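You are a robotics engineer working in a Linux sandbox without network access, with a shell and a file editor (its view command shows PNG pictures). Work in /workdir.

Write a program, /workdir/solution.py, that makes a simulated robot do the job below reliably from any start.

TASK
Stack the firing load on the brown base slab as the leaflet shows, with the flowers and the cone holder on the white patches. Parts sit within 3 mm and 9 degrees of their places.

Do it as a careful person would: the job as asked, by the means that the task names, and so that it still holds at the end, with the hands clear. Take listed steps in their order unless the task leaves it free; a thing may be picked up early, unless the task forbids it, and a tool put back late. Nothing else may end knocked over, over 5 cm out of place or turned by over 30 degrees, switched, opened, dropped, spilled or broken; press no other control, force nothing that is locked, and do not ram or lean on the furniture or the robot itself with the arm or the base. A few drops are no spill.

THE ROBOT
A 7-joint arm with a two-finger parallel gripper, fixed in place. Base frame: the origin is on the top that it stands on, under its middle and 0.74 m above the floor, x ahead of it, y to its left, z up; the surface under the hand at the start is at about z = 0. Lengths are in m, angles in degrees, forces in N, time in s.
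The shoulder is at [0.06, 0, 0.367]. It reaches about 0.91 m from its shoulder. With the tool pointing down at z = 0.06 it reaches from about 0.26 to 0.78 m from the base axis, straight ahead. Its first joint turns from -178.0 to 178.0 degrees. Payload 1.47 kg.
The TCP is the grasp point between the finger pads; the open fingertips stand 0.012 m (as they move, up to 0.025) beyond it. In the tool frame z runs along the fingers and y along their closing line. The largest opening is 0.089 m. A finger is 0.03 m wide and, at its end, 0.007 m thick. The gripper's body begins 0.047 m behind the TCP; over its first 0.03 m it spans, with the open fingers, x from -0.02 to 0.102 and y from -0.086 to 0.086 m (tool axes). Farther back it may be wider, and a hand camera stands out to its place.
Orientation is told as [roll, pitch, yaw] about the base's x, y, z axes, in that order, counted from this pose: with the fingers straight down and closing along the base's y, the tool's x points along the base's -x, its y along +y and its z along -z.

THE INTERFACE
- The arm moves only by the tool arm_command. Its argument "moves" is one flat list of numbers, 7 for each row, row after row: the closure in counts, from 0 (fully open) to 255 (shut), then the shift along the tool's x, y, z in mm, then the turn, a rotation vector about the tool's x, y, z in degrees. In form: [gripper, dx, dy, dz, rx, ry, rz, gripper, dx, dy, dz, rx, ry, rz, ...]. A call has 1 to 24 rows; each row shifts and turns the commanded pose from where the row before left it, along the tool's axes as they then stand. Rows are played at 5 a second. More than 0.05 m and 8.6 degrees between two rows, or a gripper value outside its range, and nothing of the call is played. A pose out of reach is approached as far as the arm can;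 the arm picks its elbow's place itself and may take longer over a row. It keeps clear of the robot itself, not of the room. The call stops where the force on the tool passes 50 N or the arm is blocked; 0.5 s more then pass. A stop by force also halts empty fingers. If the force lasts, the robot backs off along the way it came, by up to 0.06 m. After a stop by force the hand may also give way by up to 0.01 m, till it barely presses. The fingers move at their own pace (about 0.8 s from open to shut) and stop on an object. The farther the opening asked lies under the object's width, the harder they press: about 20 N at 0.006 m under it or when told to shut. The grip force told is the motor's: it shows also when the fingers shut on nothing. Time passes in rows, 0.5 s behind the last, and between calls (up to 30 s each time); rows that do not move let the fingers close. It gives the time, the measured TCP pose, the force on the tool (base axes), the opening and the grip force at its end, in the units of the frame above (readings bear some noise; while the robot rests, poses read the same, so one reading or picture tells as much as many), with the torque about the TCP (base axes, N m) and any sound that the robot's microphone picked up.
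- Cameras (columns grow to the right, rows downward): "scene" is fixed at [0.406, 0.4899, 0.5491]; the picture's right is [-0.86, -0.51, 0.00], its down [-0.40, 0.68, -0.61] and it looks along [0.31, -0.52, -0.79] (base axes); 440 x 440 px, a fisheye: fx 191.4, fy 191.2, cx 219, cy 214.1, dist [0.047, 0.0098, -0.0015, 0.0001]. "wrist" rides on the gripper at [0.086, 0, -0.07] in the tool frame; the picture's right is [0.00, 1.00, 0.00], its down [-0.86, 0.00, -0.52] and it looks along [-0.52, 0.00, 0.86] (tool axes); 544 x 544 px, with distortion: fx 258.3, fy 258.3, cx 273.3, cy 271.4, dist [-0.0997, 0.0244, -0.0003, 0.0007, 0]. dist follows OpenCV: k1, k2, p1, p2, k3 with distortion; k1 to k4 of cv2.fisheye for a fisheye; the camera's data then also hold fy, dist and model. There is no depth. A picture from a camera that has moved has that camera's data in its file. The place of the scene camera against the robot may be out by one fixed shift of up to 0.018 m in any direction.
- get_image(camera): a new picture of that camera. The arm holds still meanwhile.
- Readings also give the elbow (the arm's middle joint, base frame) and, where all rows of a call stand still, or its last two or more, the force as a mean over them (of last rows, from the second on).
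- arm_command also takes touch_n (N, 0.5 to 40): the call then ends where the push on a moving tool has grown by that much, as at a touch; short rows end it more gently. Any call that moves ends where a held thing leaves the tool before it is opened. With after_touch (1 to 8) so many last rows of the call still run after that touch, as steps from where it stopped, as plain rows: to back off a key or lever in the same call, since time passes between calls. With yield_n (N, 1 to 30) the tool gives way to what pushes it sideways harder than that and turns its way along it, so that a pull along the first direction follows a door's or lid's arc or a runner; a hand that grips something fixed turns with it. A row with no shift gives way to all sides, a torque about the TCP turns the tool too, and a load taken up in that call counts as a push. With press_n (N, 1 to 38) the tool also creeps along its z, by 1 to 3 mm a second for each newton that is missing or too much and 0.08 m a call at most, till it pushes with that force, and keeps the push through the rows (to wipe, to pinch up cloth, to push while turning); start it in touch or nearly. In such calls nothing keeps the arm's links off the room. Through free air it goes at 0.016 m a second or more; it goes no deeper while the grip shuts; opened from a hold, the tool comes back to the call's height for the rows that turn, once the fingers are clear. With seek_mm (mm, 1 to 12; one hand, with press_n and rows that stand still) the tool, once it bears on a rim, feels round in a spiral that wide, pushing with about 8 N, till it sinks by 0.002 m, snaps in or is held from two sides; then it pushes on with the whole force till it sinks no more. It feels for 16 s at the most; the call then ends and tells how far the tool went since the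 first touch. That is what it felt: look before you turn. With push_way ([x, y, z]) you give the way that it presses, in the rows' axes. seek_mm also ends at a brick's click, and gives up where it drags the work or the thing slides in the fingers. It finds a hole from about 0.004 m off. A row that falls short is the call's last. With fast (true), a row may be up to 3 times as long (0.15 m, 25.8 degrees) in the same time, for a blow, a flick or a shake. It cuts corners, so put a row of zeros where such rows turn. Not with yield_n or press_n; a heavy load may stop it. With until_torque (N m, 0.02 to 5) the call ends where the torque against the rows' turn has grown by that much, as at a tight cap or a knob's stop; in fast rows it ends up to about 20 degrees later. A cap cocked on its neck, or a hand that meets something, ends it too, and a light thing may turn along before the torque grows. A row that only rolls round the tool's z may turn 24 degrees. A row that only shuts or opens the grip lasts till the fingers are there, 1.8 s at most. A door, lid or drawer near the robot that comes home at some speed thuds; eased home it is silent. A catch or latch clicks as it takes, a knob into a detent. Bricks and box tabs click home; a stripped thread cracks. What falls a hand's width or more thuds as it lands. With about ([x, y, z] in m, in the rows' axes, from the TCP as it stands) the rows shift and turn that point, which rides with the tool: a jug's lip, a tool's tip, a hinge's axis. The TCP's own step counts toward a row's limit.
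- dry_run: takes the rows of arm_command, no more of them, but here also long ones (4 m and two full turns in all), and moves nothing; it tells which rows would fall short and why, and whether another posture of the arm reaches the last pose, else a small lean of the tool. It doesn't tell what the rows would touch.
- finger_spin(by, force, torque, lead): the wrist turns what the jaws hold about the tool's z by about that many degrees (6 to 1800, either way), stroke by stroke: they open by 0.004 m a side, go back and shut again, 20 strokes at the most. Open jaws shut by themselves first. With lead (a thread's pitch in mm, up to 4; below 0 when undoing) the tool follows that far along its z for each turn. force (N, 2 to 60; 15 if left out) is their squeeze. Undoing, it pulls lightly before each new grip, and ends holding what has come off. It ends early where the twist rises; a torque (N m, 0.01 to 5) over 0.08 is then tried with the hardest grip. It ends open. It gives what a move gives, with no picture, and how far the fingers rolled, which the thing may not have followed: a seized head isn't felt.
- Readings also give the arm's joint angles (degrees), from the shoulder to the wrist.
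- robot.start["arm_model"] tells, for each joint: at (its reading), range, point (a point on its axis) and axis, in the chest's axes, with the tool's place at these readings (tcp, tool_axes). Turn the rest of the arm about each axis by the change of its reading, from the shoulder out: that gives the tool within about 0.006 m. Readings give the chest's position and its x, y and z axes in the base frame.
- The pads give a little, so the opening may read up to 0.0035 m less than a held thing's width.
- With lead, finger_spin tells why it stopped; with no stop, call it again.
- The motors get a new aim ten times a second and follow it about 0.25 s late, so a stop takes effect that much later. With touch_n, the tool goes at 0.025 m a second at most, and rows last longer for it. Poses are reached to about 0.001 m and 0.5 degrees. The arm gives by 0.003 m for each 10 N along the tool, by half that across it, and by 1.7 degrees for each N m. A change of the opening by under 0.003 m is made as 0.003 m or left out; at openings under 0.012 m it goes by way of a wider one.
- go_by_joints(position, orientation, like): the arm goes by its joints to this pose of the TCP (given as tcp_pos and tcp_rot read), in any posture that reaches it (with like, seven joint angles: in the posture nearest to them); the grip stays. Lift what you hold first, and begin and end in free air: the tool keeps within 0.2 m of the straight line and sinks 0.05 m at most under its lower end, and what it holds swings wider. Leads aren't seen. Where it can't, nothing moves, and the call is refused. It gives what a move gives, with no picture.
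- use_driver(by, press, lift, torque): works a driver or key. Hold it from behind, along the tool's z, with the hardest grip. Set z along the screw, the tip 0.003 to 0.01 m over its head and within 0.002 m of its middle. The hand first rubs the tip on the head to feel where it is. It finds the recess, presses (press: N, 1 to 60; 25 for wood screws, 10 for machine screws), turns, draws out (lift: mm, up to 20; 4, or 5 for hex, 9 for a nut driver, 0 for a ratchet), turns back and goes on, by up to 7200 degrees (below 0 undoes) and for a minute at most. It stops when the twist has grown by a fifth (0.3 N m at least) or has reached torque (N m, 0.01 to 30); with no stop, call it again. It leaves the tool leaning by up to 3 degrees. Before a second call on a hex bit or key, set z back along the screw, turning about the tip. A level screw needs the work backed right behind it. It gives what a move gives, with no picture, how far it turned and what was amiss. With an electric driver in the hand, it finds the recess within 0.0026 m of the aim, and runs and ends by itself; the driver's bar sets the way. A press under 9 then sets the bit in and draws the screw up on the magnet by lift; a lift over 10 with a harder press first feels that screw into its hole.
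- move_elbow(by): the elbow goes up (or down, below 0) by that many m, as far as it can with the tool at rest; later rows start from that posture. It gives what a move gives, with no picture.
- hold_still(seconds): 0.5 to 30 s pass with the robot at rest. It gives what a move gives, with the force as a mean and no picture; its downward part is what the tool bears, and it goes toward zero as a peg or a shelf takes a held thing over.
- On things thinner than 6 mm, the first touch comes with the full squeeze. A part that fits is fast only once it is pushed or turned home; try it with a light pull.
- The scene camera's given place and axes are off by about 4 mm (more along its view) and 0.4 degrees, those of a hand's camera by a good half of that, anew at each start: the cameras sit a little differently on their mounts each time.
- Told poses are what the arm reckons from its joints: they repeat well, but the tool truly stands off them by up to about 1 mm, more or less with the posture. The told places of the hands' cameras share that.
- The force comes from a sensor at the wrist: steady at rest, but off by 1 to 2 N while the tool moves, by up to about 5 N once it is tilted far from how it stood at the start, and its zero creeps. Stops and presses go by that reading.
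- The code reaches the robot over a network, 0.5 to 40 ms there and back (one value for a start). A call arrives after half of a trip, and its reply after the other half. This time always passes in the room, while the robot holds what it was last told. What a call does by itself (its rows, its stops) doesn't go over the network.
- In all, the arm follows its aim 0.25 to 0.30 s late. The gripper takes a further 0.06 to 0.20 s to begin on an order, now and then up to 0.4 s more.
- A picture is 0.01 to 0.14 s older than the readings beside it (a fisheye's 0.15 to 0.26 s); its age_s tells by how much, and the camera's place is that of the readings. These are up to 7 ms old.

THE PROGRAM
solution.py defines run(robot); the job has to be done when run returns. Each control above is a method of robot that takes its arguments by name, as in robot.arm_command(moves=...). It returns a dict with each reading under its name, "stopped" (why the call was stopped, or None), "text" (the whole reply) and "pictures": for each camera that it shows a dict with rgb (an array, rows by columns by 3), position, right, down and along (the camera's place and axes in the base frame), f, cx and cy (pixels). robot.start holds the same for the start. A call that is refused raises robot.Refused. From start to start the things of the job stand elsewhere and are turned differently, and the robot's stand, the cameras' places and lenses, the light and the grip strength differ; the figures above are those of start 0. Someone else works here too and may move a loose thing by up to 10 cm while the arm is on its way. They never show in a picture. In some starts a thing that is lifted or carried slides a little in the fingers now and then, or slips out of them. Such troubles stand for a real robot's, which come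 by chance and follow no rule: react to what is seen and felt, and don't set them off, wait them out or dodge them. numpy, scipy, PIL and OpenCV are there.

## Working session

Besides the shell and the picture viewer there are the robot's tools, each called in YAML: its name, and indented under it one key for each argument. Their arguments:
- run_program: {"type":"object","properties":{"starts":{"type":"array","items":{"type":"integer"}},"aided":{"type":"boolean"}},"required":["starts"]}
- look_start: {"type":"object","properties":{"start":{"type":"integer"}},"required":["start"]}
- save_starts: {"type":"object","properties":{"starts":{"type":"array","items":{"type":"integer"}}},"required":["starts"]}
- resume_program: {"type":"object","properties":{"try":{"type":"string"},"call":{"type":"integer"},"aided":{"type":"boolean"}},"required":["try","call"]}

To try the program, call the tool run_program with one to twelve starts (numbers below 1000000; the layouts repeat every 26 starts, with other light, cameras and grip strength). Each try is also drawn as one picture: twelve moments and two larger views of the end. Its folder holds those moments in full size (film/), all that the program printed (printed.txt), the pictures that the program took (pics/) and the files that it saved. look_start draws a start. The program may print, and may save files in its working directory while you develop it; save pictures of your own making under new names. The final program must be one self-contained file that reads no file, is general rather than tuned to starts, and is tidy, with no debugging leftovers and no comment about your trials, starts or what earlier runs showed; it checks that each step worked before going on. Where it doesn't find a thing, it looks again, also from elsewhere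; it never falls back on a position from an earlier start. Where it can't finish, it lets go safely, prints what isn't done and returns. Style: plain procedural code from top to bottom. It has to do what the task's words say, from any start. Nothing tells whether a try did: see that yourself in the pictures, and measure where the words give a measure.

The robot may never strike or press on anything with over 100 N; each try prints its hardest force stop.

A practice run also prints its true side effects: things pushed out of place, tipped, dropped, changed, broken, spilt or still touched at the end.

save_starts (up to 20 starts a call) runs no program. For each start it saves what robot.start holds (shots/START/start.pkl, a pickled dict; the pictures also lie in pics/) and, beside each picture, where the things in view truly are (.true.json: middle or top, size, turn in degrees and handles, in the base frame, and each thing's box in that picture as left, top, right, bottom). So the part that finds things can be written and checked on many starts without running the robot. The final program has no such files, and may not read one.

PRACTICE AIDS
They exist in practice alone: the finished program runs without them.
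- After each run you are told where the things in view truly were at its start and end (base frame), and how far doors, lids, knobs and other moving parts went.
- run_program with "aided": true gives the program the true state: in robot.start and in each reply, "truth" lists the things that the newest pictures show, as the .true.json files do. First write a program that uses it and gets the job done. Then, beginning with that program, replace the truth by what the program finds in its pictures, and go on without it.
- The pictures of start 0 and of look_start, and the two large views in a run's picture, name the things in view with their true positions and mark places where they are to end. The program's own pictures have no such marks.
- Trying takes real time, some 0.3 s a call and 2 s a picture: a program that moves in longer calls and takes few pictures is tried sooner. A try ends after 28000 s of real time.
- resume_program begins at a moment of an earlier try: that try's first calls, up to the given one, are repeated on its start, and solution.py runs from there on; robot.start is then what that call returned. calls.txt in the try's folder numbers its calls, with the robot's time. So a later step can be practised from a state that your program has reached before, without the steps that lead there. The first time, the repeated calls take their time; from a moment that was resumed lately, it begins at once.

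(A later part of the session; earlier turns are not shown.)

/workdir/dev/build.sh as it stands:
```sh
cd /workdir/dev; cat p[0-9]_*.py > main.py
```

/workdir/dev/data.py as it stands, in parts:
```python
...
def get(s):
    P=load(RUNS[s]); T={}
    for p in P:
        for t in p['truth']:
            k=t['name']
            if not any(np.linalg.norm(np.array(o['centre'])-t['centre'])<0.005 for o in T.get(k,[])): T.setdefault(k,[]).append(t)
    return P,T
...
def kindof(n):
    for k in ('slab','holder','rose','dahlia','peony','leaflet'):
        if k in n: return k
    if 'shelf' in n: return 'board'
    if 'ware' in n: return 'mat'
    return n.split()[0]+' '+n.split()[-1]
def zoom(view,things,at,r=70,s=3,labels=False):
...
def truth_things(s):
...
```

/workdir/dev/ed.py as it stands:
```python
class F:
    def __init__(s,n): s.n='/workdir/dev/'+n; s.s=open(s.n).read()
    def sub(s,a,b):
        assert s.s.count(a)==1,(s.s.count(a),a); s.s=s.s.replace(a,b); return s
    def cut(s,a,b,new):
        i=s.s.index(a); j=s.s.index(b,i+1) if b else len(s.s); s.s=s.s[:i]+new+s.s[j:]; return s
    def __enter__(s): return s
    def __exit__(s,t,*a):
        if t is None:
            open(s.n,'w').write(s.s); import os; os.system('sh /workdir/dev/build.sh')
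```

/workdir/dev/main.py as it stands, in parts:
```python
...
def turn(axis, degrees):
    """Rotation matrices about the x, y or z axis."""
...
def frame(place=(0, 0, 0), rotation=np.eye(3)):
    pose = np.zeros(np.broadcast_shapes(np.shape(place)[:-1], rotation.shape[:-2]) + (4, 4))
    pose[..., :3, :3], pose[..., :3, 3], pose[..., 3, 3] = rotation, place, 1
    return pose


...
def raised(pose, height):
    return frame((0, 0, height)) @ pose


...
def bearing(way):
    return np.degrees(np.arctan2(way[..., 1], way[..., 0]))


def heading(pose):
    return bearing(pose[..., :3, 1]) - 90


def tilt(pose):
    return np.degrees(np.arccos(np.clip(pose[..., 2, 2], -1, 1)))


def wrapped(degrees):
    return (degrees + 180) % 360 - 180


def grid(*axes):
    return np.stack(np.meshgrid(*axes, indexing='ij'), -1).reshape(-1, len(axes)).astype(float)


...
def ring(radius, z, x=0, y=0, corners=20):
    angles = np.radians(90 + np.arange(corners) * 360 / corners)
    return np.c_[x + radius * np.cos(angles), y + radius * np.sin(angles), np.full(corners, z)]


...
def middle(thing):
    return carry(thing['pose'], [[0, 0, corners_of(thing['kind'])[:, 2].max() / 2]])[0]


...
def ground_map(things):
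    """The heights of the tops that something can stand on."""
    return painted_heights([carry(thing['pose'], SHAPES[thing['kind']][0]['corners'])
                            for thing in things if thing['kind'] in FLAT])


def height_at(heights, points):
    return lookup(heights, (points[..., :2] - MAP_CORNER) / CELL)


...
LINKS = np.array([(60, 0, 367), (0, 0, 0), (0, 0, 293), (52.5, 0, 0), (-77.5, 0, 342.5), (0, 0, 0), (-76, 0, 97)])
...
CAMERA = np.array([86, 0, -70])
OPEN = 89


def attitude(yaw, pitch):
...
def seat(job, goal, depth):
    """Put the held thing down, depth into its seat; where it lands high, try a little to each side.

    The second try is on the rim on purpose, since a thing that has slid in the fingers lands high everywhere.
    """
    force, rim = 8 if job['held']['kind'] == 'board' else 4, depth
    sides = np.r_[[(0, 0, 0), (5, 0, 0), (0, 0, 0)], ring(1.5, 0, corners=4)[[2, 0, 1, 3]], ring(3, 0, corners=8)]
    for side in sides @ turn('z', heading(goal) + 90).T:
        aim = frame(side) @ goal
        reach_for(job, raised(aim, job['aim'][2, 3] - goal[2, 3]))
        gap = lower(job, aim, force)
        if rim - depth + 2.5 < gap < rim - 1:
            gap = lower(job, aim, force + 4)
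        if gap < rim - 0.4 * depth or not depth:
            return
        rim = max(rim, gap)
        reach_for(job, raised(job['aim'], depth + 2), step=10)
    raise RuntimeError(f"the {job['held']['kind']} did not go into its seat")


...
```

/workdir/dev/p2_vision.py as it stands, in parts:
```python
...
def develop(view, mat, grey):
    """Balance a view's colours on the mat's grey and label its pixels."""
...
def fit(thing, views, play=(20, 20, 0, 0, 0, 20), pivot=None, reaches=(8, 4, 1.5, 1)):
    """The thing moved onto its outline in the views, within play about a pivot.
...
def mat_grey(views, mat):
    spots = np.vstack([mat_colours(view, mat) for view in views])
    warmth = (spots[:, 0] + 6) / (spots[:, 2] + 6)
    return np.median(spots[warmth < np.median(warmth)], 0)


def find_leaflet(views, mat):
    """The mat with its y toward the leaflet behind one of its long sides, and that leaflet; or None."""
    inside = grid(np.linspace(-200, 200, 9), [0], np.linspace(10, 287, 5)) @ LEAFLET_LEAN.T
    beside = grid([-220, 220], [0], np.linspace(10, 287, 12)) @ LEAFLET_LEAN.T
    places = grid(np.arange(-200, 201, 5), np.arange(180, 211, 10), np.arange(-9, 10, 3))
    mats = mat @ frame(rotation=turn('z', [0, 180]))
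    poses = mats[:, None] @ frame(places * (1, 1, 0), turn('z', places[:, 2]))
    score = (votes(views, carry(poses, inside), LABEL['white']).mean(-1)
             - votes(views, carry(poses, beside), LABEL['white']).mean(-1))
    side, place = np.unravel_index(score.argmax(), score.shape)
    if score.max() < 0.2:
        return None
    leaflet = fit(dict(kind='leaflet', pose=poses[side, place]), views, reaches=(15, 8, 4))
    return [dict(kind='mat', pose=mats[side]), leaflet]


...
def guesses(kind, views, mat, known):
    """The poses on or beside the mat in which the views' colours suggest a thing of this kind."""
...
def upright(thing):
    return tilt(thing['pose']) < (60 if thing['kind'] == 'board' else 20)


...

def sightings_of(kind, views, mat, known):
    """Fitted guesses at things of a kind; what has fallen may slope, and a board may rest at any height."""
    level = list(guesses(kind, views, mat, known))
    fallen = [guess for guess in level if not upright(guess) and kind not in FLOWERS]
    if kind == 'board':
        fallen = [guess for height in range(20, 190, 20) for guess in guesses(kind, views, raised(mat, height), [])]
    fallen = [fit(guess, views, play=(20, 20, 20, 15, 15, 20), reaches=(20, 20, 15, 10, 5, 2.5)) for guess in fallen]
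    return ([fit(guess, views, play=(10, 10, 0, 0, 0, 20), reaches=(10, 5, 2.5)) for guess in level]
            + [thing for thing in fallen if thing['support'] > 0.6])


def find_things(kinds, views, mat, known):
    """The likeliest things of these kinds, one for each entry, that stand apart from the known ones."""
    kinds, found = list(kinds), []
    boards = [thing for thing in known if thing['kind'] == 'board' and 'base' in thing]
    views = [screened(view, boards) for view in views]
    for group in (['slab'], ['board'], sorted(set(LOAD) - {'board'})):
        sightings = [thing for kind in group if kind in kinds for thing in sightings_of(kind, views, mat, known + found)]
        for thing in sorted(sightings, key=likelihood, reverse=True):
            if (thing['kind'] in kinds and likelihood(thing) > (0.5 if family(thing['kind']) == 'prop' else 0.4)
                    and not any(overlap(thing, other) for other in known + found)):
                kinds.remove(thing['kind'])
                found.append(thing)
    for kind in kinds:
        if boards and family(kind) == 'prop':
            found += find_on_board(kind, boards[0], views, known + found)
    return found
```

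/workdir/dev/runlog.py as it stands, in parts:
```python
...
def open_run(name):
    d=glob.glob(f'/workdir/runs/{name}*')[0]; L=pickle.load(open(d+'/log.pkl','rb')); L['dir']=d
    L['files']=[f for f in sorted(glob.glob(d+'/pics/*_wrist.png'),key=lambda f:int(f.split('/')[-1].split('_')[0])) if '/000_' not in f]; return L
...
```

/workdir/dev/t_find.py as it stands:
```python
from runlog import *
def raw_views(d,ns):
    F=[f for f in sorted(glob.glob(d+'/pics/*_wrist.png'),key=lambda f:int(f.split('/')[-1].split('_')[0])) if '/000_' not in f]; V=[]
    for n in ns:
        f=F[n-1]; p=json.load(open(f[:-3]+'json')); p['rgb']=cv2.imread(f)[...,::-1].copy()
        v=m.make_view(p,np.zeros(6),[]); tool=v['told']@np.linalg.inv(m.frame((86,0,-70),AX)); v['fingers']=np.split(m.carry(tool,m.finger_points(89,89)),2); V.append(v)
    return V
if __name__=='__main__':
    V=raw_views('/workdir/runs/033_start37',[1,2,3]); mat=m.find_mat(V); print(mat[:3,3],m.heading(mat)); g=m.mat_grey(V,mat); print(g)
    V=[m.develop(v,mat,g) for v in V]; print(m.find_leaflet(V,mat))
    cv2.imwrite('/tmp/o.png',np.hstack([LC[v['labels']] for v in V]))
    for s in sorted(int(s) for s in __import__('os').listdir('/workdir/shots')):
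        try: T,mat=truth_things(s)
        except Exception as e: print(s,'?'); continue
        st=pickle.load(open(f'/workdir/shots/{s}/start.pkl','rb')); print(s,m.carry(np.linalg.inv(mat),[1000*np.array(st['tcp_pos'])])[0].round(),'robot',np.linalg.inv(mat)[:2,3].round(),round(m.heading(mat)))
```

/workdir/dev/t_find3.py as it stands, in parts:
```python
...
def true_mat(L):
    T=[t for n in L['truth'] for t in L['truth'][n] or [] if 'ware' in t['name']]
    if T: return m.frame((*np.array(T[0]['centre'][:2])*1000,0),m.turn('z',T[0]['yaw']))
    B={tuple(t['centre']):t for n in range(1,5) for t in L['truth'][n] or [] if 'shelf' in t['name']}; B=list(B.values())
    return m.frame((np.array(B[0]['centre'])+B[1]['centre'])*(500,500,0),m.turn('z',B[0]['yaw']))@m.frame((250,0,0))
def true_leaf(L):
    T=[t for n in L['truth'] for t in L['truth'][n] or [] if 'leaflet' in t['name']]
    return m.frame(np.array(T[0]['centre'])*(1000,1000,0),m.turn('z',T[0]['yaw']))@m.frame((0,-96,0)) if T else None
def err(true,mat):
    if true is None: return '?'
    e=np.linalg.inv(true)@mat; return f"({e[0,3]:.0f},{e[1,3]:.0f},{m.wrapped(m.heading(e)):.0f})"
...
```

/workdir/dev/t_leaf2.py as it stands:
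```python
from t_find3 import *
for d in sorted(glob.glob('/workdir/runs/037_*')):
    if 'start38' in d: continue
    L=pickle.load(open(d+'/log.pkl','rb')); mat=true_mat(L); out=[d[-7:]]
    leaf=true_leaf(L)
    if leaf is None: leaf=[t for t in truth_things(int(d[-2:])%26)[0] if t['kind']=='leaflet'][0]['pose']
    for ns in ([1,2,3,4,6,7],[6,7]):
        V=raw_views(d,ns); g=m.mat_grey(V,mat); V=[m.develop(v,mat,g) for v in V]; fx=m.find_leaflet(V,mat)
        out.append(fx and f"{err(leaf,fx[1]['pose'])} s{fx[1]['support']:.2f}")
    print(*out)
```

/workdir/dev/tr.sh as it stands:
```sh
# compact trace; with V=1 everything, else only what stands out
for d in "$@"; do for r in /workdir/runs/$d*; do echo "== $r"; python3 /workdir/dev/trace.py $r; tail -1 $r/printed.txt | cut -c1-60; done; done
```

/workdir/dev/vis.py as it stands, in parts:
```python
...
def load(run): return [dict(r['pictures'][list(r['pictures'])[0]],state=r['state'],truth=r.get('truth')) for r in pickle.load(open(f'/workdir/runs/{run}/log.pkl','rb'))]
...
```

View /tmp/o.png

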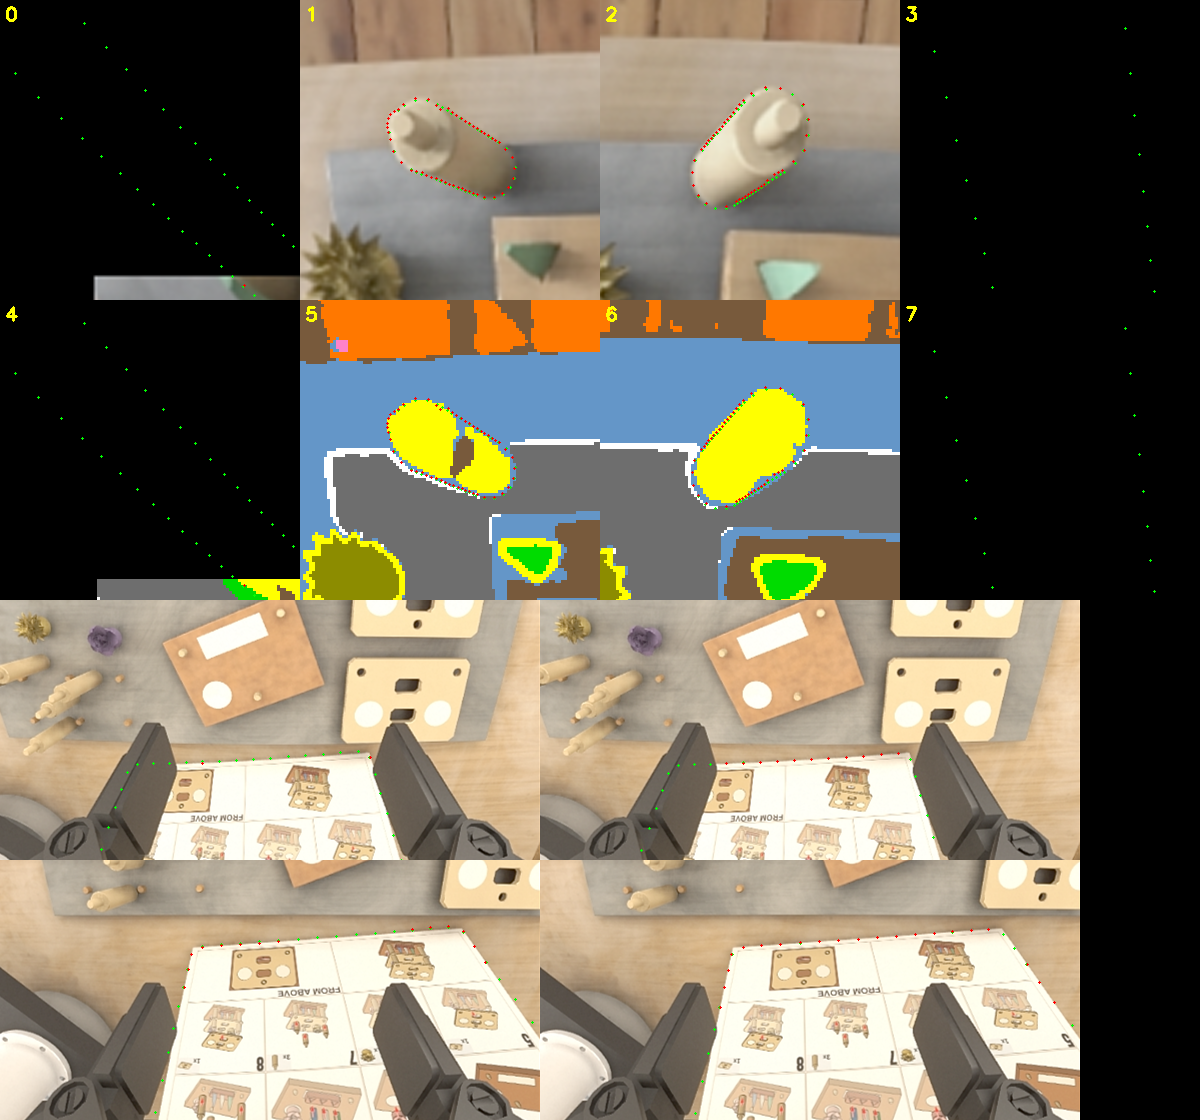

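```bash
cd /workdir/dev; cat > /tmp/e.py <<'E'
from ed import F
with F('p2_vision.py') as f:
    f.sub("""    beside = grid([-220, 220], [0], np.linspace(10, 287, 12)) @ LEAFLET_LEAN.T
""","""    beside = np.r_[grid([-220, 220], [0], np.linspace(10, 287, 12)), inside[::5] - (0, 0, 25)] @ LEAFLET_LEAN.T
""")
    f.sub("""    inside = grid(np.linspace(-200, 200, 9), [0], np.linspace(10, 287, 5)) @ LEAFLET_LEAN.T
    beside = np.r_[grid([-220, 220], [0], np.linspace(10, 287, 12)), inside[::5] - (0, 0, 25)] @ LEAFLET_LEAN.T
""","""    across, up = np.linspace(-200, 200, 9), np.linspace(10, 287, 9)
    inside = grid(across, [0], up[::2]) @ LEAFLET_LEAN.T
    beside = np.r_[grid([-220, 220], [0], up), grid(across, [0], [-12])] @ LEAFLET_LEAN.T
""")
    f.cut("def sightings_of(","def find_things",'''def grounded(thing, ground):
    """The thing on the ground under its middle, if it is a small one that stands."""
    if thing['kind'] in FLAT or not upright(thing):
        return thing
    level = height_at(ground, middle(thing) + ring(6, 0)).max()
    return dict(thing, pose=raised(thing['pose'], level - thing['pose'][2, 3]))


def sightings_of(kind, views, mat, known):
    """Fitted guesses at things of a kind; what has fallen may slope, and a board may rest at any height."""
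    level, ground = list(guesses(kind, views, mat, known)), ground_map(known)
    fallen = [guess for guess in level if not upright(guess) and kind not in FLOWERS]
    if kind == 'board':
        fallen = [guess for height in range(20, 190, 20) for guess in guesses(kind, views, raised(mat, height), [])]
    fallen = [fit(guess, views, play=(20, 20, 20, 15, 15, 20), reaches=(20, 20, 15, 10, 5, 2.5)) for guess in fallen]
    for reaches in ((10, 5), (5, 2.5)):
        level = [grounded(fit(guess, views, play=(10, 10, 0, 0, 0, 20), reaches=reaches), ground) for guess in level]
    return level + [thing for thing in fallen if thing['support'] > 0.6]


''')
E
PYTHONPATH=. python /tmp/e.py; python t_leaf2.py; python - <<'E'
import sys; sys.path.insert(0,'/workdir/dev')
from t_find3 import *
L=open_run('037_start31')
for k in ('holder','dahlia'):
    last=None
    for n in range(1,40):
        c=[(t['centre'],t.get('tilt')) for t in L['truth'][n] or [] if k in t['name']]
        if c and c!=last: print(k,n,c); last=c
st=list(L['states'].values())[0]; print([(t['kind'],m.middle(t).round(),round(m.tilt(t['pose']))) for t in st['things'] if t['kind'] in('dahlia','holder')])
E
sed -i 's/\[0\]-9$/[0]-9/' t_surv.py; python t_surv.py 037 032 2>&1 | tail -30
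```

```text
start31 (2,0,0) s0.53 (1,-0,0) s0.62
start37 (4,0,0) s0.36 (0,-1,0) s0.89
start40 (0,1,-0) s0.41 (-1,2,0) s0.78
start41 (3,2,-0) s0.59 (3,1,-0) s0.76
start42 (4,2,0) s0.57 (3,1,0) s0.91
start43 (1,-1,-1) s0.47 (0,-2,-1) s0.86
start44 (0,1,0) s0.66 (-1,1,0) s0.83
start45 (-4,4,0) s0.37 (-28,-16,-9) s0.30
start46 (0,2,-0) s0.66 (-1,1,-0) s0.90
holder 1 [([0.667, 0.057, 0.02], 0)]
holder 23 [([0.613, 0.093, 0.02], 0)]
dahlia 1 [([0.357, 0.374, 0.028], 0)]
[('holder', array([666.,  57.,  19.]), 0), ('dahlia', array([360., 375.,  32.]), 70)]
032_start31 16 26s []
032_start32 16 27s []
032_start33 16 28s []
032_start34 16 30s []
032_start35 16 30s []
032_start36 16 29s []
032_start49 16 29s []
037_start31 16 25s []
037_start37 16 26s []
multiprocessing.pool.RemoteTraceback: 
"""
Traceback (most recent call last):
  File "/workdir/dev/t_surv.py", line 6, in one
    L=open_run(d.split('/')[-1]); n0=[int(k[1]) for l in open(d+'/trace.txt') for k in [re.match(r'\[\d+ p(\d+) \d+s\] mount',l)] if k][0]-9
                                     ~~~~~~~~~~~~~~~~~~~~~~~~~~~~~~~~~~~~~~~~~~~~~~~~~~~~~~~~~~~~~~~~~~~~~~~~~~~~~~~~~~~~~~~~~~~~~~~~~~^^^
IndexError: list index out of range
"""

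The above exception was the direct cause of the following exception:

Traceback (most recent call last):
  File "/workdir/dev/t_surv.py", line 16, in <module>
    for r in Pool(2).imap(one,sorted(d for a in sys.argv[1:] for d in glob.glob(f'/workdir/runs/{a}*'))): print(r,flush=True)
             ~~~~~~~~~~~~^^^^^^^^^^^^^^^^^^^^^^^^^^^^^^^^^^^^^^^^^^^^^^^^^^^^^^^^^^^^^^^^^^^^^^^^^^^^^^^
IndexError: list index out of range
```

```bash
cd /workdir/dev; sed -i "s#glob.glob(f'/workdir/runs/{a}\*')))#glob.glob(f'/workdir/runs/{a}*') if ' mount ' in open(d+'/trace.txt').read()))#" t_surv.py; cat > /tmp/t.py <<'E'
import sys; sys.path.insert(0,'/workdir/dev')
from t_find3 import *
d='/workdir/runs/037_start45'; L=open_run('037_start45'); mat=true_mat(L); leaf=true_leaf(L); print(err(mat,leaf))
V=raw_views(d,[6,7]); g=m.mat_grey(V,mat); V=[m.develop(v,mat,g) for v in V]
f=m.fit; G=[]
m.fit=lambda t,*a,**k:(G.append(t),f(t,*a,**k))[1]
fx=m.find_leaflet(V,mat); print(err(mat,G[0]['pose']),err(mat,fx[1]['pose']),fx[1]['support'])
t=f(dict(kind='leaflet',pose=leaf),V,reaches=(15,8,4)); print(err(mat,t['pose']),t['support'])
cv2.imwrite('/tmp/o.png',np.vstack([np.hstack([zoom(v,[(dict(kind='leaflet'),T)],v['pose'][:3,3]+100*v['pose'][:3,2],270,1,True) for v in V])[200:460] for T in (leaf,G[0]['pose'],fx[1]['pose'])]))
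E
python /tmp/t.py
```

```text
(-9,203,5)
(-30,180,-3) (-35,185,-4) 0.2986111111111111
(-12,210,5) 0.4608108108108108
```

View /tmp/o.png

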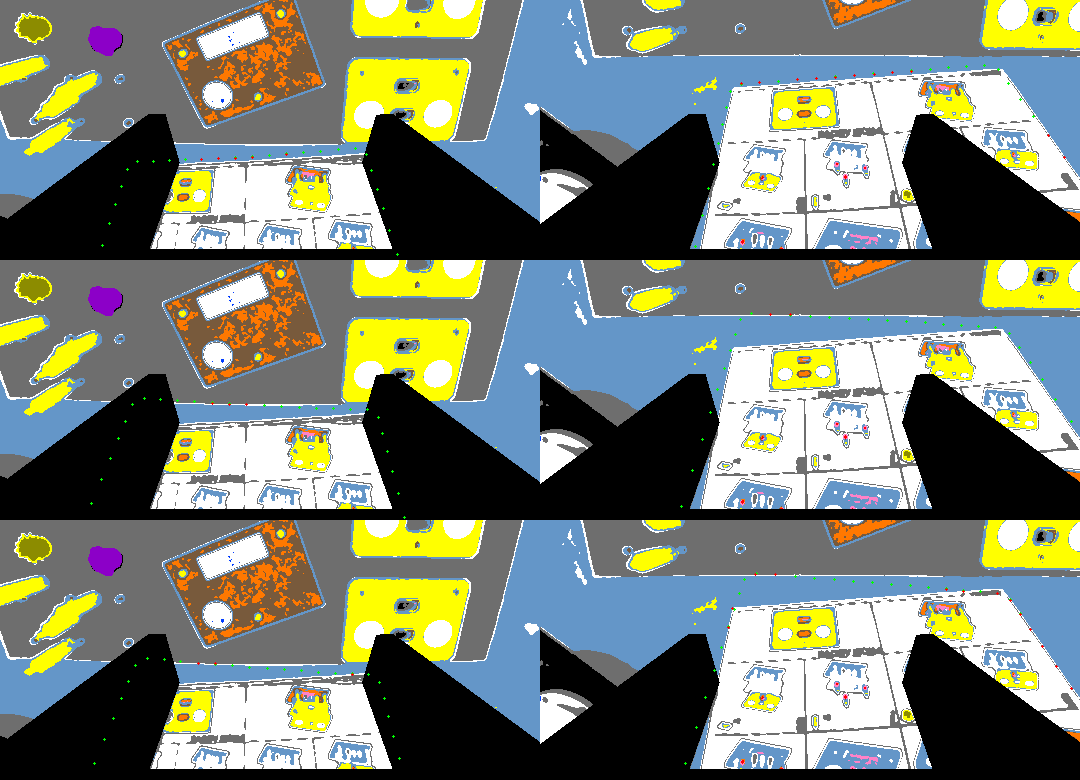

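```bash
cd /workdir/dev; cat > /tmp/e.py <<'E'
from ed import F
with F('p2_vision.py') as f:
    f.cut("    across, up = np.linspace(-200","    places = grid(np.arange(-200, 201, 5)",'''    across, up = np.linspace(-200, 200, 20), np.linspace(10, 287, 15)
    inside, beside = (np.r_[grid([-210 - gap, 210 + gap], [0], up), grid(across, [0], [-gap])] @ LEAFLET_LEAN.T
                      for gap in (-12, 12))
''')
E
PYTHONPATH=. python /tmp/e.py; sed -n '/^def find_leaflet/,/^# Per family/p' p2_vision.py; cat > t_leaf2.py <<'E'
from t_find3 import *
vo=m.votes
for d in sorted(glob.glob('/workdir/runs/037_*')):
    L=pickle.load(open(d+'/log.pkl','rb')); mat=true_mat(L); out=[d[-7:]]
    leaf=true_leaf(L)
    if leaf is None: leaf=[t for t in truth_things(int(d[-2:])%26)[0] if t['kind']=='leaflet'][0]['pose']
    for ns in ([1,2,3,4],[6,7])[:1 if 'start38' in d else 2]:
        V=raw_views(d,ns); g=m.mat_grey(V,mat); V=[m.develop(v,mat,g) for v in V]; R=[]
        m.votes=lambda *a:(R.append(vo(*a)),R[-1])[1]
        fx=m.find_leaflet(V,mat); sc=(R[0]-R[1]).mean(-1).max(1)
        out.append(fx and f"{err(leaf,fx[1]['pose'])} s{fx[1]['support']:.2f}"); out.append(sc.round(2))
    print(*out)
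E
python t_leaf2.py
```

```text
def find_leaflet(views, mat):
    """The mat with its y toward the leaflet behind one of its long sides, and that leaflet; or None."""
    across, up = np.linspace(-200, 200, 20), np.linspace(10, 287, 15)
    inside, beside = (np.r_[grid([-210 - gap, 210 + gap], [0], up), grid(across, [0], [-gap])] @ LEAFLET_LEAN.T
                      for gap in (-12, 12))
    places = grid(np.arange(-200, 201, 5), np.arange(180, 211, 10), np.arange(-9, 10, 3))
    mats = mat @ frame(rotation=turn('z', [0, 180]))
    poses = mats[:, None] @ frame(places * (1, 1, 0), turn('z', places[:, 2]))
    score = (votes(views, carry(poses, inside), LABEL['white']).mean(-1)
             - votes(views, carry(poses, beside), LABEL['white']).mean(-1))
    side, place = np.unravel_index(score.argmax(), score.shape)
    if score.max() < 0.2:
        return None
    leaflet = fit(dict(kind='leaflet', pose=poses[side, place]), views, reaches=(15, 8, 4))
    return [dict(kind='mat', pose=mats[side]), leaflet]


# Per family: the turns about the upright that look different, the heights at which its
start31 (3,1,1) s0.55 [0.83 0.06] (1,0,0) s0.63 [0.41 0.04]
start37 (6,2,-0) s0.40 [0.57 0.07] (0,-1,0) s0.89 [0.58 0.02]
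start38 (-34,14,-2) s0.55 [0.48 0.04]
start40 (3,0,-0) s0.35 [0.58 0.17] (-1,2,0) s0.78 [0.51 0.02]
start41 (2,3,-0) s0.46 [0.75 0.08] (3,1,-0) s0.76 [0.56 0.02]
start42 (2,4,-0) s0.65 [0.62 0.04] (3,1,0) s0.91 [0.48 0.03]
start43 (1,2,-0) s0.40 [0.9  0.08] (0,-2,-1) s0.86 [0.57 0.03]
start44 (1,1,1) s0.62 [0.98 0.08] (-1,1,0) s0.83 [0.56 0.03]
start45 (-4,2,-0) s0.42 [0.55 0.05] (-2,7,-0) s0.51 [0.45 0.03]
start46 (1,3,-0) s0.63 [0.43 0.05] (-1,1,-0) s0.90 [0.58 0.03]
```

```bash
cd /workdir/dev; python score.py 037 032 027 023 2>&1 | cut -c1-200
```

```text
037_start31 ro 1.9 ho 1.9 gr 1.9 wh 1.0 bl 1.1 ta 0.7 ta 1.3 ta 0.5 bo 1.0 da 1.6 pe 1.5 sh 1.2 sh 0.3 sh 1.2 bo 1.0
037_start37 ro 1.9 ho 1.3 gr 0.9 wh 0.8 bl 0.7 ta 1.1 ta 0.4 ta 0.9 bo 1.4 da 1.0 pe 3.0 sh 1.1 sh 1.3 sh 1.3 bo 2.2
037_start40 ro 0.5 ho 1.5 gr 1.4 wh 1.2 bl 1.3 ta 0.0 ta 0.4 ta 0.6 bo 1.0 da 0.4 pe 1.1 sh 1.0 sh 1.2 sh 1.2 bo 1.4
037_start41 ro 0.2 ho 0.1 gr 0.4 wh 0.3 bl 0.2 ta 1.0 ta 0.3 ta 0.8 bo 1.0 da 1.6 pe 1.3 sh 1.0 sh 1.2 sh 0.8 bo 0.0
037_start42 ro 0.5 ho 0.5 gr 0.8 wh 0.9 bl 0.5 ta 0.6 ta 0.5 ta 0.5 bo 1.0 da 0.7 pe 1.8 sh 0.6 sh 0.5 sh 0.5 bo 1.0
037_start43 ro 0.3 ho 1.3 gr 1.0 wh 0.7 bl 1.0 ta 0.7 ta 0.3 ta 0.4 bo 0.0 da 0.6 pe 1.0 sh 0.5 sh 1.1 sh 0.7 bo 0.0
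037_start44 ro 1.3 ho 1.4 gr 1.4 wh 0.7 bl 0.9 ta 0.5 ta 0.3 ta 0.4 bo 0.0 da 0.4 pe 1.2 sh 0.5 sh 0.3 sh 0.6 bo 1.0
037_start45 ro 0.4 ho 1.8 gr 1.5 wh 0.9 bl 1.4 ta 0.6 ta 1.1 ta 0.6 bo 1.0 da 1.2 pe 1.7 sh 1.5 sh 1.1 sh 1.5 bo 1.0
037_start46 ro 1.2 ho 0.4 gr 0.1 wh 0.7 bl 0.0 ta 0.7 ta 0.7 ta 0.7 bo 1.0 da 0.5 pe 1.0 sh 0.5 sh 0.4 sh 0.7 bo 1.0
032_start26 ro 0.6 ho 1.3 gr 1.2 wh 1.4 bl 2.0 ta 1.1 ta 0.9 ta 0.6 bo 1.4 da 0.4 pe 1.0 sh 1.1 sh 1.0 sh 0.4 bo 1.0
032_start27 ro 0.8 ho 0.7 gr 1.1 wh 1.8 bl 1.7 ta 0.4 ta 0.6 ta 0.6 bo 1.0 da 0.4 pe 1.7 sh 1.4 sh 0.6 sh 1.2 bo 1.0
032_start28 ro 0.5 ho 0.0 gr 1.1 wh 0.9 bl 0.8 ta 1.1 ta 0.6 ta 0.7 bo 1.4 da 1.6 pe 1.4 sh 1.1 sh 0.6 sh 0.7 bo 1.0
032_start29 ro 1.6 ho 0.8 gr 1.0 wh 0.7 bl 1.0 ta 0.7 ta 0.4 ta 0.9 bo ?? da ?? pe ?? sh ?? sh ?? sh ?? bo ??
032_start30 ro 1.1 ho 1.0 gr 0.7 wh 0.3 bl 0.8 ta 1.0 ta 1.1 ta 0.4 bo 1.4 da 0.3 pe 1.6 sh 1.0 sh 0.6 sh 1.0 bo 1.4z-14
032_start31 ro 1.0 ho 1.2 gr 1.3 wh 0.2 bl 0.2 ta 0.6 ta 0.5 ta 0.5 bo 1.4 da 0.7 pe 0.6 sh 1.2 sh ?? sh ?? bo 1.0z-12
032_start32 ro 1.1 ho 1.6 gr 1.4 wh 1.7 bl 1.1 ta 0.7 ta 0.2 ta 0.4 bo 1.0 da 0.6 pe 0.9 sh 1.0 sh 0.2 sh 0.4 bo 0.0
032_start33 ro 1.7 ho 1.4 gr 1.0 wh 0.7 bl 0.1 ta 1.3 ta 1.0 ta 0.9 bo 2.0 da 1.6 pe 2.1 sh 1.3 sh 0.9 sh 0.9 bo 1.0
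032_start34 ro 1.1 ho 1.3 gr 1.0 wh 0.9 bl 1.5 ta 0.1 ta 0.2 ta 1.2 bo 1.0 da 1.5 pe 1.4 sh 1.5 sh 1.2 sh 1.2 bo 1.4
032_start35 ro 1.0 ho 1.0 gr 1.0 wh 0.2 bl 0.2 ta 1.0 ta 0.0 ta 1.0 bo 1.4 da 1.4 pe 2.2 sh 1.4 sh 1.4 sh 1.0 bo 1.4
032_start36 ro 1.1 ho 0.4 gr 1.0 wh 0.7 bl 0.1 ta 0.8 ta 1.1 ta 0.6 bo 1.0 da 1.6 pe 2.0 sh 0.8 sh 1.1 sh 0.6 bo 1.0
032_start49 ro 0.5 ho 1.8 gr 1.3 wh 0.4 bl 1.2 ta 1.1 ta 0.6 ta 0.8 bo 1.4 da 1.4 pe 2.3 sh 0.4 sh 1.1 sh 1.5 bo 1.0
027_start10 ro 1.3 ho 0.8 gr 0.1 wh 0.8 bl 1.1 ta 0.5 ta 0.3 ta 0.4 bo 1.0 da 0.6 pe 1.0 sh 0.5 sh 0.3 sh 0.4 bo 1.0
027_start15 ro 1.0 ho 1.0 gr 1.3 wh 0.2 bl 1.3 ta 0.0 ta 1.0 ta 1.0 bo 1.4 da 1.4 pe 1.0 sh 1.4 sh 1.4 sh 1.4 bo 1.4
027_start16 ro 1.5 ho 1.1 gr 0.8 wh 0.6 bl 1.0 ta 0.4 ta 0.6 ta 0.6 bo 0.0 da 1.4 pe 0.4 sh 1.2 sh 0.4 sh 0.4 bo 1.0
027_start18 ro 0.7 ho 0.4 gr 0.0 wh 0.7 bl 0.1 ta 0.5 ta 0.3 ta 0.7 bo 1.0 da 0.6 pe 0.5 sh 0.5 sh 0.9 sh 0.7 bo 0.0
027_start19 ro 0.6 ho 1.8 gr 1.5 wh 0.9 bl 1.3 ta 0.6 ta 1.2 ta 0.8 bo 1.0 da 2.2 pe 1.7 sh 1.5 sh 1.1 sh 1.5 bo 2.0
027_start21 ro 1.0 ho 0.7 gr 1.1 wh 0.9 bl 0.7 ta 0.8 ta 0.7 ta 0.2 bo 1.0 da 1.0 pe 1.3 sh 0.9 sh 0.8 sh 0.2 bo 1.0
027_start23 ro 0.6 ho 0.6 gr 3.5y118 wh 0.8 bl 0.3 ta 0.4 ta 0.6 ta 0.7 bo 0.0 da 0.9 pe 0.2 sh 0.4 sh 0.4 sh 0.4 bo 0.0z-12
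027_start24 ro 1.3 ho 1.3 gr 1.4 wh 0.7 bl 1.0 ta 0.5 ta 0.7 ta 0.7 bo 0.0 da 0.5 pe 0.4 sh 0.5 sh 1.1 sh 0.7 bo 1.0
023_start0 ro 2.4 ho 1.2 gr 1.0 wh 1.3 bl 0.6 ta 1.4 ta 0.8 ta 0.9 bo 1.0 da 1.0 pe 1.1 sh 1.2 sh 0.8 sh 1.1 bo 1.0
023_start17 ro 1.2 ho 1.3 gr 1.3 wh 0.7 bl 0.9 ta 0.5 ta 0.5 ta 0.8 bo 0.0 da 0.5 pe 1.9 sh 0.5 sh 0.5 sh 0.8 bo 0.0
023_start20 ro 0.7 ho 0.7 gr 0.1 wh 0.8 bl 1.0 ta 0.5 ta 0.4 ta 0.7 bo 1.0 da 1.5 pe 1.0 sh 0.7 sh 0.9 sh 0.7 bo 1.0
023_start5 ro 1.9 ho 0.8 gr 0.2 wh 0.1 bl 0.1 ta 0.3 ta 0.8 ta 0.5 bo 1.4 da 0.8 pe 0.6 sh 0.3 sh 0.3 sh 0.5 bo 0.0
023_start6 ro 2.4 ho 0.6 gr 1.4 wh 1.7 bl 1.4 ta 0.5 ta 0.9 ta 0.6 bo 1.0 da 0.8 pe 1.0 sh 0.5 sh 0.2 sh 1.0 bo 1.0
023_start7 ro 0.7 ho 0.7 gr 0.9 wh 0.6 bl 1.0y2 ta 1.4 ta 0.9 ta 0.6 bo 1.0 da 1.9 pe 1.0 sh 1.6 sh 0.9 sh 1.3 bo 1.4
```

```bash
cd /workdir/dev; (python t_surv.py 037_start4 027 2>&1 | tail -30); V=1 sh tr.sh 037_start37 | tail -32 | cut -c1-260
```

```text
027_start10 16 27s []
027_start15 16 28s []
027_start16 16 32s []
027_start18 16 35s []
027_start19 16 32s []
027_start21 16 31s []
027_start23 16 32s []
027_start24 16 34s []
037_start40 16 28s []
037_start41 16 32s []
037_start42 16 31s []
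037_start43 16 31s []
037_start44 16 30s []
037_start45 16 32s []
037_start46 16 32s []
46 p14 mount [0.31, 2.19, 2.16, -0.13, -0.22, -0.04]
46 p14 survey 19
56 p17 study rose s0.90 tilt 0
56 p17 rose [162 366 30] y-76 p-6; rose s0.75/24 [-2.5 1.4]; w43.2; hand s0.80 [2.9 3. -0.]; slab s0.83 [0.5 -0.1]; gap 0.5 [0.2 0.5]; slab s0.82 [-0.3 0.]; rose s0.96/26 [-1.4 1.3]
77 p20 CHECK slab s0.84 [-0.2 -0.]; rose s0.98 [1.2 -0.2]; off [0.1 -1.1]
84 p22 CHECK slab s0.87 [0. -0.]; rose s0.96 [0. 0.]
90 p24 holder [430 565 19] y-180 p-0; holder s0.94 [-0.3 -0.4]; w25.9; hand s0.61 [0. 0. 0.]; slab s0.81 [0.2 -0.1]; gap -0.9 [0.3 0.1]; slab s0.80 [-0.3 0.1]; holder s0.94 [0.8 0.1]; off [-0.8 -0.1]
110 p27 short [92 603 47] y-77 p-0; short s0.84 [0.4 0.5]; w24.0; SET DOWN [189.1 475.3 12.] tilt 0; hand s0.51 [0. 0. 0.]; gap -0.4 [0.1 -0.]
129 p29 green [110 570 41] y-180 p-0; green s0.90 [0. -0.2]; w13.9; hand s0.59 [0.1 0. 0.]; holder s0.96 [0. -0.]; gap -0.1 [0.5 0.3]; holder s0.95 [0.1 0.4]; green s0.83 [1. -0.2]; off [-1.3 -0.1]
150 p32 white [250 570 41] y-179 p-0; white s0.85 [-0.1 -0.3]; w13.9; hand s0.56 [0.9 -0. 0.]; holder s0.93 [-0.2 -0.2]; gap -0.2 [0.2 0.9]; holder s1.00 [0.9 0.6]; white s0.92/39 [-0.1 0.1]; off [-0.9 -0.6]
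172 p35 blue [180 570 41] y-180 p-0; blue s0.89 [0.3 -0.3]; w13.9; hand s0.62 [1.1 0. -0.]; holder s0.95 [-0.1 0.2]; gap -0.2 [0.6 -0.1]; holder s1.00 [0.7 0.5]; blue s0.92/37 [0.2 -0.1]; off [-1.9 -0.5]
193 p38 CHECK slab s0.78 [0.3 -0.1]; holder s0.99 [-0.1 0.1]; rose s0.98 [0. -0.1]; white s0.92 [0.8 -0.2]; green s0.89 [-0.2 -0.2]; blue s0.84 [0.5 -0.3]
200 p40 holder [457 493 37] y-176 p0; holder s1.00 [-0.4 -0.2]; w25.9; hand s0.13 [0. 0. 0.]; slab s0.80 [-0. 0.1]; gap -0.0 [0.2 0.4]; slab s0.86 [0.4 0.2]; holder s1.00 [0.3 0.3]; off [-0.3 -0.2]
218 p43 CHECK slab s0.85 [-0.5 -0.3]; rose s0.98 [-0.1 0.1]; holder s1.00 [0.3 0.5]; green s0.91 [-0.2 -0.]; white s0.92 [-0. -0.2]; blue s0.85 [-0. -0.3]
225 p45 tall [39 541 56] y-176 p-0; tall s0.78 [1. -0.3]; w24.7; hand s0.60 [0. 0. 0.]; slab s0.77 [-0. -0.]; gap -0.1 [0.4 0.5]; slab s0.82 [0.2 -0.2]; tall s0.86 [0.1 0.5]; off [-0.1 -0.5]
245 p48 tall [276 344 56] y-187 p-0; tall s0.89 [0.7 -0.1]; w24.7; hand s0.76 [0. 0. 0.]; slab s0.95 [-0.1 0.3]; gap 0.0 [0.2 0.3]; slab s0.72 [0.2 -0.2]; tall s0.89 [0.2 0.2]; off [-0.2 -0.2]
266 p51 tall [101 391 56] y-161 p-0; tall s0.79 [0.8 -0.3]; w24.7; hand s0.85 [0. 0. 0.]; slab s0.99 [-0.4 -0.3]; gap 0.0 [0.3 0.6]; slab s0.87 [0. 0.4]; tall s0.79 [0.4 0.7]; off [-0.5 -0.6]
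288 p54 CHECK slab s0.90 [0.1 -0.]; holder s0.97 [-0. 0.1]; rose s0.98 [-0. -0.]; tall s0.74 [-0.2 0.1]; tall s0.82 [-0.1 -0.2]; tall s0.82 [-0.3 0.1]; green s0.86 [-0. -0.1]; white s0.92 [-0.1 -0.]; blue s0.85 [-0.1 0.]
295 p56 board [680 538 28] y-172 p-42; board s0.98 [-0.5 -0.4]; w24.0; peek; tall s0.85 [0.3 -0.5]; tall s0.85 [0.2 -0.4]; tall s0.96/26 [-0.8 -0.3]; hand s0.99 [-0.1 -0.1 -4.5] ry0.2; gap 0.3 [-0.2 0.4]; board s1.00 [0.5 0.4]; off [-0.5 -0.3]
330 p63 study dahlia s0.82 tilt 0
330 p63 dahlia [80 485 28] y-188 p-0; dahlia s0.76/23 [-0.6 -0.4]; w48.7; hand s0.96 [-1.1 0.5 0.]; board s1.00 [0.1 -0.]; gap 0.0 [0.3 -0.1]; board s0.99 [-0.1 0.3]; dahlia s0.84/23 [0.1 0.2]; off [-0.1 -0.5]
362 p69 study peony s0.89 tilt 0
362 p69 peony [277 460 30] y19 p-0; peony s0.78/18 [0.1 -0.2]; w40.8; hand s0.79 [1.8 -1.2 0.]; board s0.96 [0.1 0.]; gap -0.0 [-0.3 -0.2]; board s0.93 [0.2 0.1]; peony s0.85/27 [-0.2 -0.6]; off [-0.1 0.3]
382 p72 CHECK board s0.94 [-0. 0.]; dahlia s0.75/36 [0.8 -0.1]; peony s0.78 [-0.2 -0.4]
389 p74 peony [405 428 127] y-71 p0; peony s0.96/26 [0.4 -0.6]; w40.8; hand s0.95 [0.7 3. -0.]; board s1.00 [-0.2 -0.4]; gap 0.9 [0.2 1.]; board s1.00 [0. 0.1]; peony s1.00/26 [0.4 1.3]; off [-0.6 -1.4]
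408 p77 CHECK board s0.96 [-0. 0.3]; dahlia s0.73/36 [-0.2 -0.1]; peony s0.87 [0.1 0.2]
415 p79 short [359 578 47] y-112 p-0; short s0.87 [0.2 -0.2]; w24.7; hand s0.72 [0. 0. 0.]; board s0.96 [-0. 0.]; gap -0.4 [0.3 0.4]; board s0.97 [0.2 0.]; short s0.73 [-0.5 0.4]; off [0. -0.6]
436 p82 short [189 475 47] y-180 p0; short s0.85 [-0.1 -0.7]; w24.0; hand s0.84 [0. 0. 0.]; board s0.87/39 [-0. -0.2]; gap 0.1 [0.4 0.4]; board s0.89 [-0. 0.2]; short s0.66 [0.5 0.3]; off [-0.8 -0.4]
456 p85 short [58 375 47] y-176 p-0; short s0.85 [0.6 -0.4]; w24.7; hand s0.59 [0. 0. 0.]; board s0.89 [0.4 -0.4]; gap -0.1 [-0. 0.3]; board s0.89 [-0.6 0.5]; short s0.75 [0.4 0.4]; off [-0.5 -1.]
476 p88 CHECK board s0.96 [0.2 -0.]; dahlia s0.77/36 [0. -0.2]; peony s0.86 [-0.1 0.1]; short s0.72 [-0.4 0.2]; short s0.72 [0.1 -0.3]; short s0.71 [-0.6 -0.5]
483 p90 board [680 373 28] y-180 p-6; board s0.99 [-0.3 -0.1]; w24.5; peek; short s0.61 [-0.1 0.4]; short s0.75 [0.4 0.]; short s0.71 [0.1 0.]; hand s1.00 [0.3 -0.2 0.2] ry-0.3; gap 0.5 [0.9 0.5]; board s1.00 [1. 0.5]; off [-1.4 -0.7]
calls 506 pics 94 1078s {'arm_command': 544, 'go_by_joints':
```

```bash
cd /workdir/dev; cat > t_bias.py <<'E'
from runlog import *
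import os,collections
R=collections.defaultdict(list)
for d in sorted(d for a in sys.argv[1:] for d in glob.glob(f'/workdir/runs/{a}*')):
    L=pickle.load(open(d+'/log.pkl','rb')); T=[L['truth'][n] for n in sorted(L['truth']) if L['truth'][n]]
    if not T or not any(t['kind']=='slab' for t in L['things']): continue
    S=[[t for t in x if 'slab' in t['name']] for x in T]; S=[s[0] for s in S if s][-1]
    est=[t for t in L['things'] if t['kind']=='slab'][0]['pose']; yaw=m.heading(est) if abs(m.wrapped(m.heading(est)-S['yaw']))<0.6 else S['yaw']
    bases={'slab':m.frame((*np.array(S['centre'][:2])*1000,12),m.turn('z',yaw))}; ebases={'slab':est}; Rs=bases['slab'][:3,:3]; Rr=m.turn('z',m.bearing(est[:3,3]))
    R['slab'].append(np.r_[0,0,0,0,((est[:3,3]-bases['slab'][:3,3])@Rs)[:2],0,0,0,0])
    for i,step in enumerate(m.STEPS):
        kind,base,at=step
        p=bases[base]@m.frame(at); bases.setdefault(kind,p); q=ebases[base]@m.frame(at); ebases.setdefault(kind,q)
        if 'cone' in kind: continue
        c=m.middle(dict(kind=kind,pose=p)); mine=[t for t in L['things'] if t.get('step')==step]
        cand=[t for x in T[::-1] for t in x if kindof(t['name'])==kind and np.linalg.norm(np.array(t['centre'])*1000-c)<25]
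        if not cand or not mine or abs(cand[0]['centre'][2]*1000-c[2])>3: continue
        e=np.array(cand[0]['centre'])*1000-c; me=mine[0]['pose'][:3,3]-q[:3,3]; Ry=m.turn('z',cand[0]['yaw'])
        R[f'{i} {kind}'].append(np.r_[(e@Rs)[:2],(e@Rr)[:2],(me@Rs)[:2],((e-me)@Rs)[:2],((e-me)@Ry)[:2]])
print('            true(slab)  true(radial)  mine  true-mine(slab) true-mine(own)')
for k,v in R.items(): v=np.array(v); print(f'{k:14}',len(v),v.mean(0).round(1),v.std(0).round(1))
E
python t_bias.py 037 032 027 023
```

```text
            true(slab)  true(radial)  mine  true-mine(slab) true-mine(own)
slab           35 [ 0.   0.   0.   0.  -0.1 -0.   0.   0.   0.   0. ] [0.  0.  0.  0.  0.5 0.5 0.  0.  0.  0. ]
0 rose         35 [ 0.  -0.3  0.1  0.   0.  -0.2 -0.  -0.1  0.5 -0.8] [0.9 0.7 0.9 0.8 0.5 0.6 0.9 0.8 0.4 0.6]
1 holder       35 [-0.1 -0.5  0.4  0.3 -0.2 -0.5  0.1  0.   0.1  0. ] [0.9 0.5 0.8 0.7 0.5 0.5 0.4 0.3 0.4 0.3]
5 tall prop    35 [-0.  -0.2  0.4  0.1  0.2 -0.2 -0.2 -0.  -0.1 -0. ] [0.5 0.5 0.5 0.5 0.3 0.3 0.6 0.5 0.6 0.5]
6 tall prop    35 [-0.1 -0.1  0.2  0.   0.2 -0.2 -0.3  0.1  0.  -0. ] [0.5 0.5 0.5 0.5 0.4 0.3 0.4 0.5 0.5 0.5]
7 tall prop    35 [-0.2 -0.2  0.3 -0.  -0.  -0.1 -0.1 -0.1  0.   0. ] [0.5 0.4 0.4 0.4 0.4 0.3 0.5 0.4 0.4 0.5]
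8 board        34 [-0.3 -0.4  0.7  0.1 -0.3 -0.4 -0.  -0.  -0.  -0. ] [0.7 0.7 0.6 0.6 0.5 0.5 0.4 0.4 0.4 0.4]
9 dahlia       34 [-0.5 -0.4  0.8 -0.  -0.7 -0.1  0.2 -0.3  0.2 -0.1] [0.7 0.6 0.7 0.5 0.6 0.4 0.5 0.4 0.5 0.6]
10 peony       34 [-0.6 -0.7  0.8  0.  -0.  -0.4 -0.6 -0.2  0.8  0.2] [0.8 0.8 1.  0.7 0.6 0.7 0.7 0.6 0.4 0.5]
11 short prop  34 [-0.4 -0.4  0.8  0.1  0.1 -0.6 -0.5  0.2 -0.   0.1] [0.6 0.6 0.5 0.4 0.5 0.5 0.6 0.5 0.6 0.7]
12 short prop  33 [-0.3 -0.3  0.6  0.1  0.  -0.1 -0.4 -0.2 -0.  -0. ] [0.5 0.6 0.4 0.5 0.5 0.5 0.4 0.5 0.5 0.6]
13 short prop  32 [-0.5 -0.2  0.7 -0.1 -0.2 -0.1 -0.3 -0.1  0.   0. ] [0.5 0.5 0.5 0.4 0.4 0.6 0.5 0.4 0.6 0.5]
14 board       31 [-0.6 -0.3  0.8 -0.1 -0.5 -0.3 -0.1 -0.  -0.1 -0. ] [0.6 0.6 0.6 0.4 0.5 0.5 0.4 0.3 0.4 0.3]
```

```bash
cd /workdir/dev; cat > /tmp/t.py <<'E'
import sys; sys.path.insert(0,'/workdir/dev')
from runlog import *
A=[];B=[]
for d in sorted(glob.glob('/workdir/runs/037*')):
    L=pickle.load(open(d+'/log.pkl','rb')); E=L['err']; a=[]
    for i,(c,st,e,p) in enumerate(E):
        if st and abs(e[:2]).max()<2.5 and i>3:
            R=m.turn('z',m.bearing(p-m.LINKS[0])); a.append(np.r_[(e@R)[:2],(E[i-1][2]@R)[:2],(E[i-2][2]@R)[:2],(E[i+1][2]@R)[:2],p[2],np.hypot(*p[:2])])
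    if a: a=np.array(a); print(d[-7:],len(a),a.mean(0),a.std(0)[:2]); A.append(a)
A=np.vstack(A)
for lo,hi in ((0,70),(70,110),(110,150),(150,300)):
    a=A[(A[:,8]>=lo)&(A[:,8]<hi)]; print(lo,len(a),a.mean(0),a.std(0)[:8])
E
python /tmp/t.py
```

```text
start31 19 [  0.37  -0.16   0.02  -0.04  -0.1   -0.08  -0.14  -0.02 104.74 546.78] [0.31 0.37]
start37 18 [  0.44   0.03   0.05  -0.06   0.02  -0.04  -0.23  -0.08 107.77 639.49] [0.33 0.27]
start40 17 [  0.11   0.13  -0.09  -0.09  -0.08  -0.06  -0.17  -0.03 109.21 632.38] [0.49 0.33]
start41 15 [  0.5    0.04   0.18   0.02  -0.09   0.04  -0.17   0.12 112.67 619.87] [0.27 0.42]
start42 25 [  0.42  -0.15   0.09  -0.12  -0.04   0.09  -0.15   0.01 100.85 640.92] [0.34 0.33]
start43 17 [  0.39  -0.03  -0.04   0.02  -0.17  -0.01  -0.06   0.04 106.19 616.48] [0.32 0.25]
start44 16 [  0.49  -0.21  -0.05  -0.26  -0.02   0.07  -0.31  -0.13 109.27 624.11] [0.41 0.33]
start45 16 [  0.41   0.08  -0.05  -0.14  -0.12  -0.12  -0.23   0.12 109.13 633.01] [0.43 0.19]
start46 20 [  0.12   0.02  -0.13   0.1   -0.1    0.09  -0.13   0.07 109.08 619.39] [0.4  0.38]
0 33 [  0.4   -0.04   0.06  -0.08  -0.07  -0.    -0.12  -0.    55.26 607.15] [0.37 0.31 0.26 0.36 0.24 0.22 0.28 0.25]
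70 61 [  0.29  -0.09  -0.03  -0.04  -0.09   0.01  -0.17   0.06  87.01 632.71] [0.41 0.37 0.37 0.45 0.32 0.3  0.3  0.3 ]
110 33 [  0.34   0.07  -0.04  -0.06  -0.09  -0.03  -0.14  -0.04 132.92 605.6 ] [0.45 0.32 0.38 0.32 0.24 0.19 0.36 0.19]
150 36 [  0.43  -0.02   0.04  -0.1   -0.04   0.03  -0.27  -0.02 165.6  620.47] [0.32 0.33 0.33 0.34 0.26 0.31 0.4  0.3 ]
```

```bash
cd /workdir/dev; cat > /tmp/e.py <<'E'
from ed import F
with F('p5_job.py') as f:
    f.sub("""    force, rim = 8 if job['held']['kind'] == 'board' else 4, depth
    sides = np.r_[[(0, 0, 0), (5, 0, 0), (0, 0, 0)], ring(1.5, 0, corners=4)[[2, 0, 1, 3]], ring(3, 0, corners=8)]
    for side in sides @ turn('z', heading(goal) + 90).T:
        aim = frame(side) @ goal
""","""    force, rim = 8 if job['held']['kind'] == 'board' else 4, depth
    give = OUTWARD_GIVE * force * turn('z', bearing(goal[:3, 3] - LINKS[0]))[:, 0]
    sides = np.r_[[(0, 0, 0), (5, 0, 0), (0, 0, 0)], ring(1.5, 0, corners=4)[[2, 0, 1, 3]], ring(3, 0, corners=8)]
    for side in sides @ turn('z', heading(goal) + 90).T:
        aim = frame(side - give) @ goal
""")
with F('p3_arm.py') as f:
    f.sub("""OPEN = 89
""","""OPEN = 89
OUTWARD_GIVE = 0.09  # how far the arm stretches for each newton that it presses down with
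""")
E
PYTHONPATH=. python /tmp/e.py; awk 'length>120{print FILENAME":"FNR": "$0}' p1_geometry.py p2_vision.py p3_arm.py p4_look.py p5_job.py; python -m pyflakes main.py 2>&1 | head
```

```text
p2_vision.py:163:     in_sight = (np.array([labels_at(view, points), lookup(view['labels'], pixels + 3 * outward)]) != LABEL['unseen']).all(0)
p2_vision.py:444:         sightings = [thing for kind in group if kind in kinds for thing in sightings_of(kind, views, mat, known + found)]
p3_arm.py:42:         step = drift + slopes @ np.linalg.solve(slopes.swapaxes(1, 2) @ slopes + (0.03 if settling else 0.3) * np.eye(6),
p4_look.py:118:     return fit(thing, [expectant(view, others) for view in views], play=(4, 4, 0, 0, 0, spin), reaches=(6, 4, 2.5, 1.5, 1))
p5_job.py:342:         grown.append(dict(kind=kind, pose=next(other for other in grown if other['kind'] == base)['pose'] @ frame(place)))
p5_job.py:373:     plans = [(thing, *best_transfer(job, thing, grasp_options(job, thing), targets)) for thing in loose if upright(thing)]
python3.13: No module named pyflakes
```

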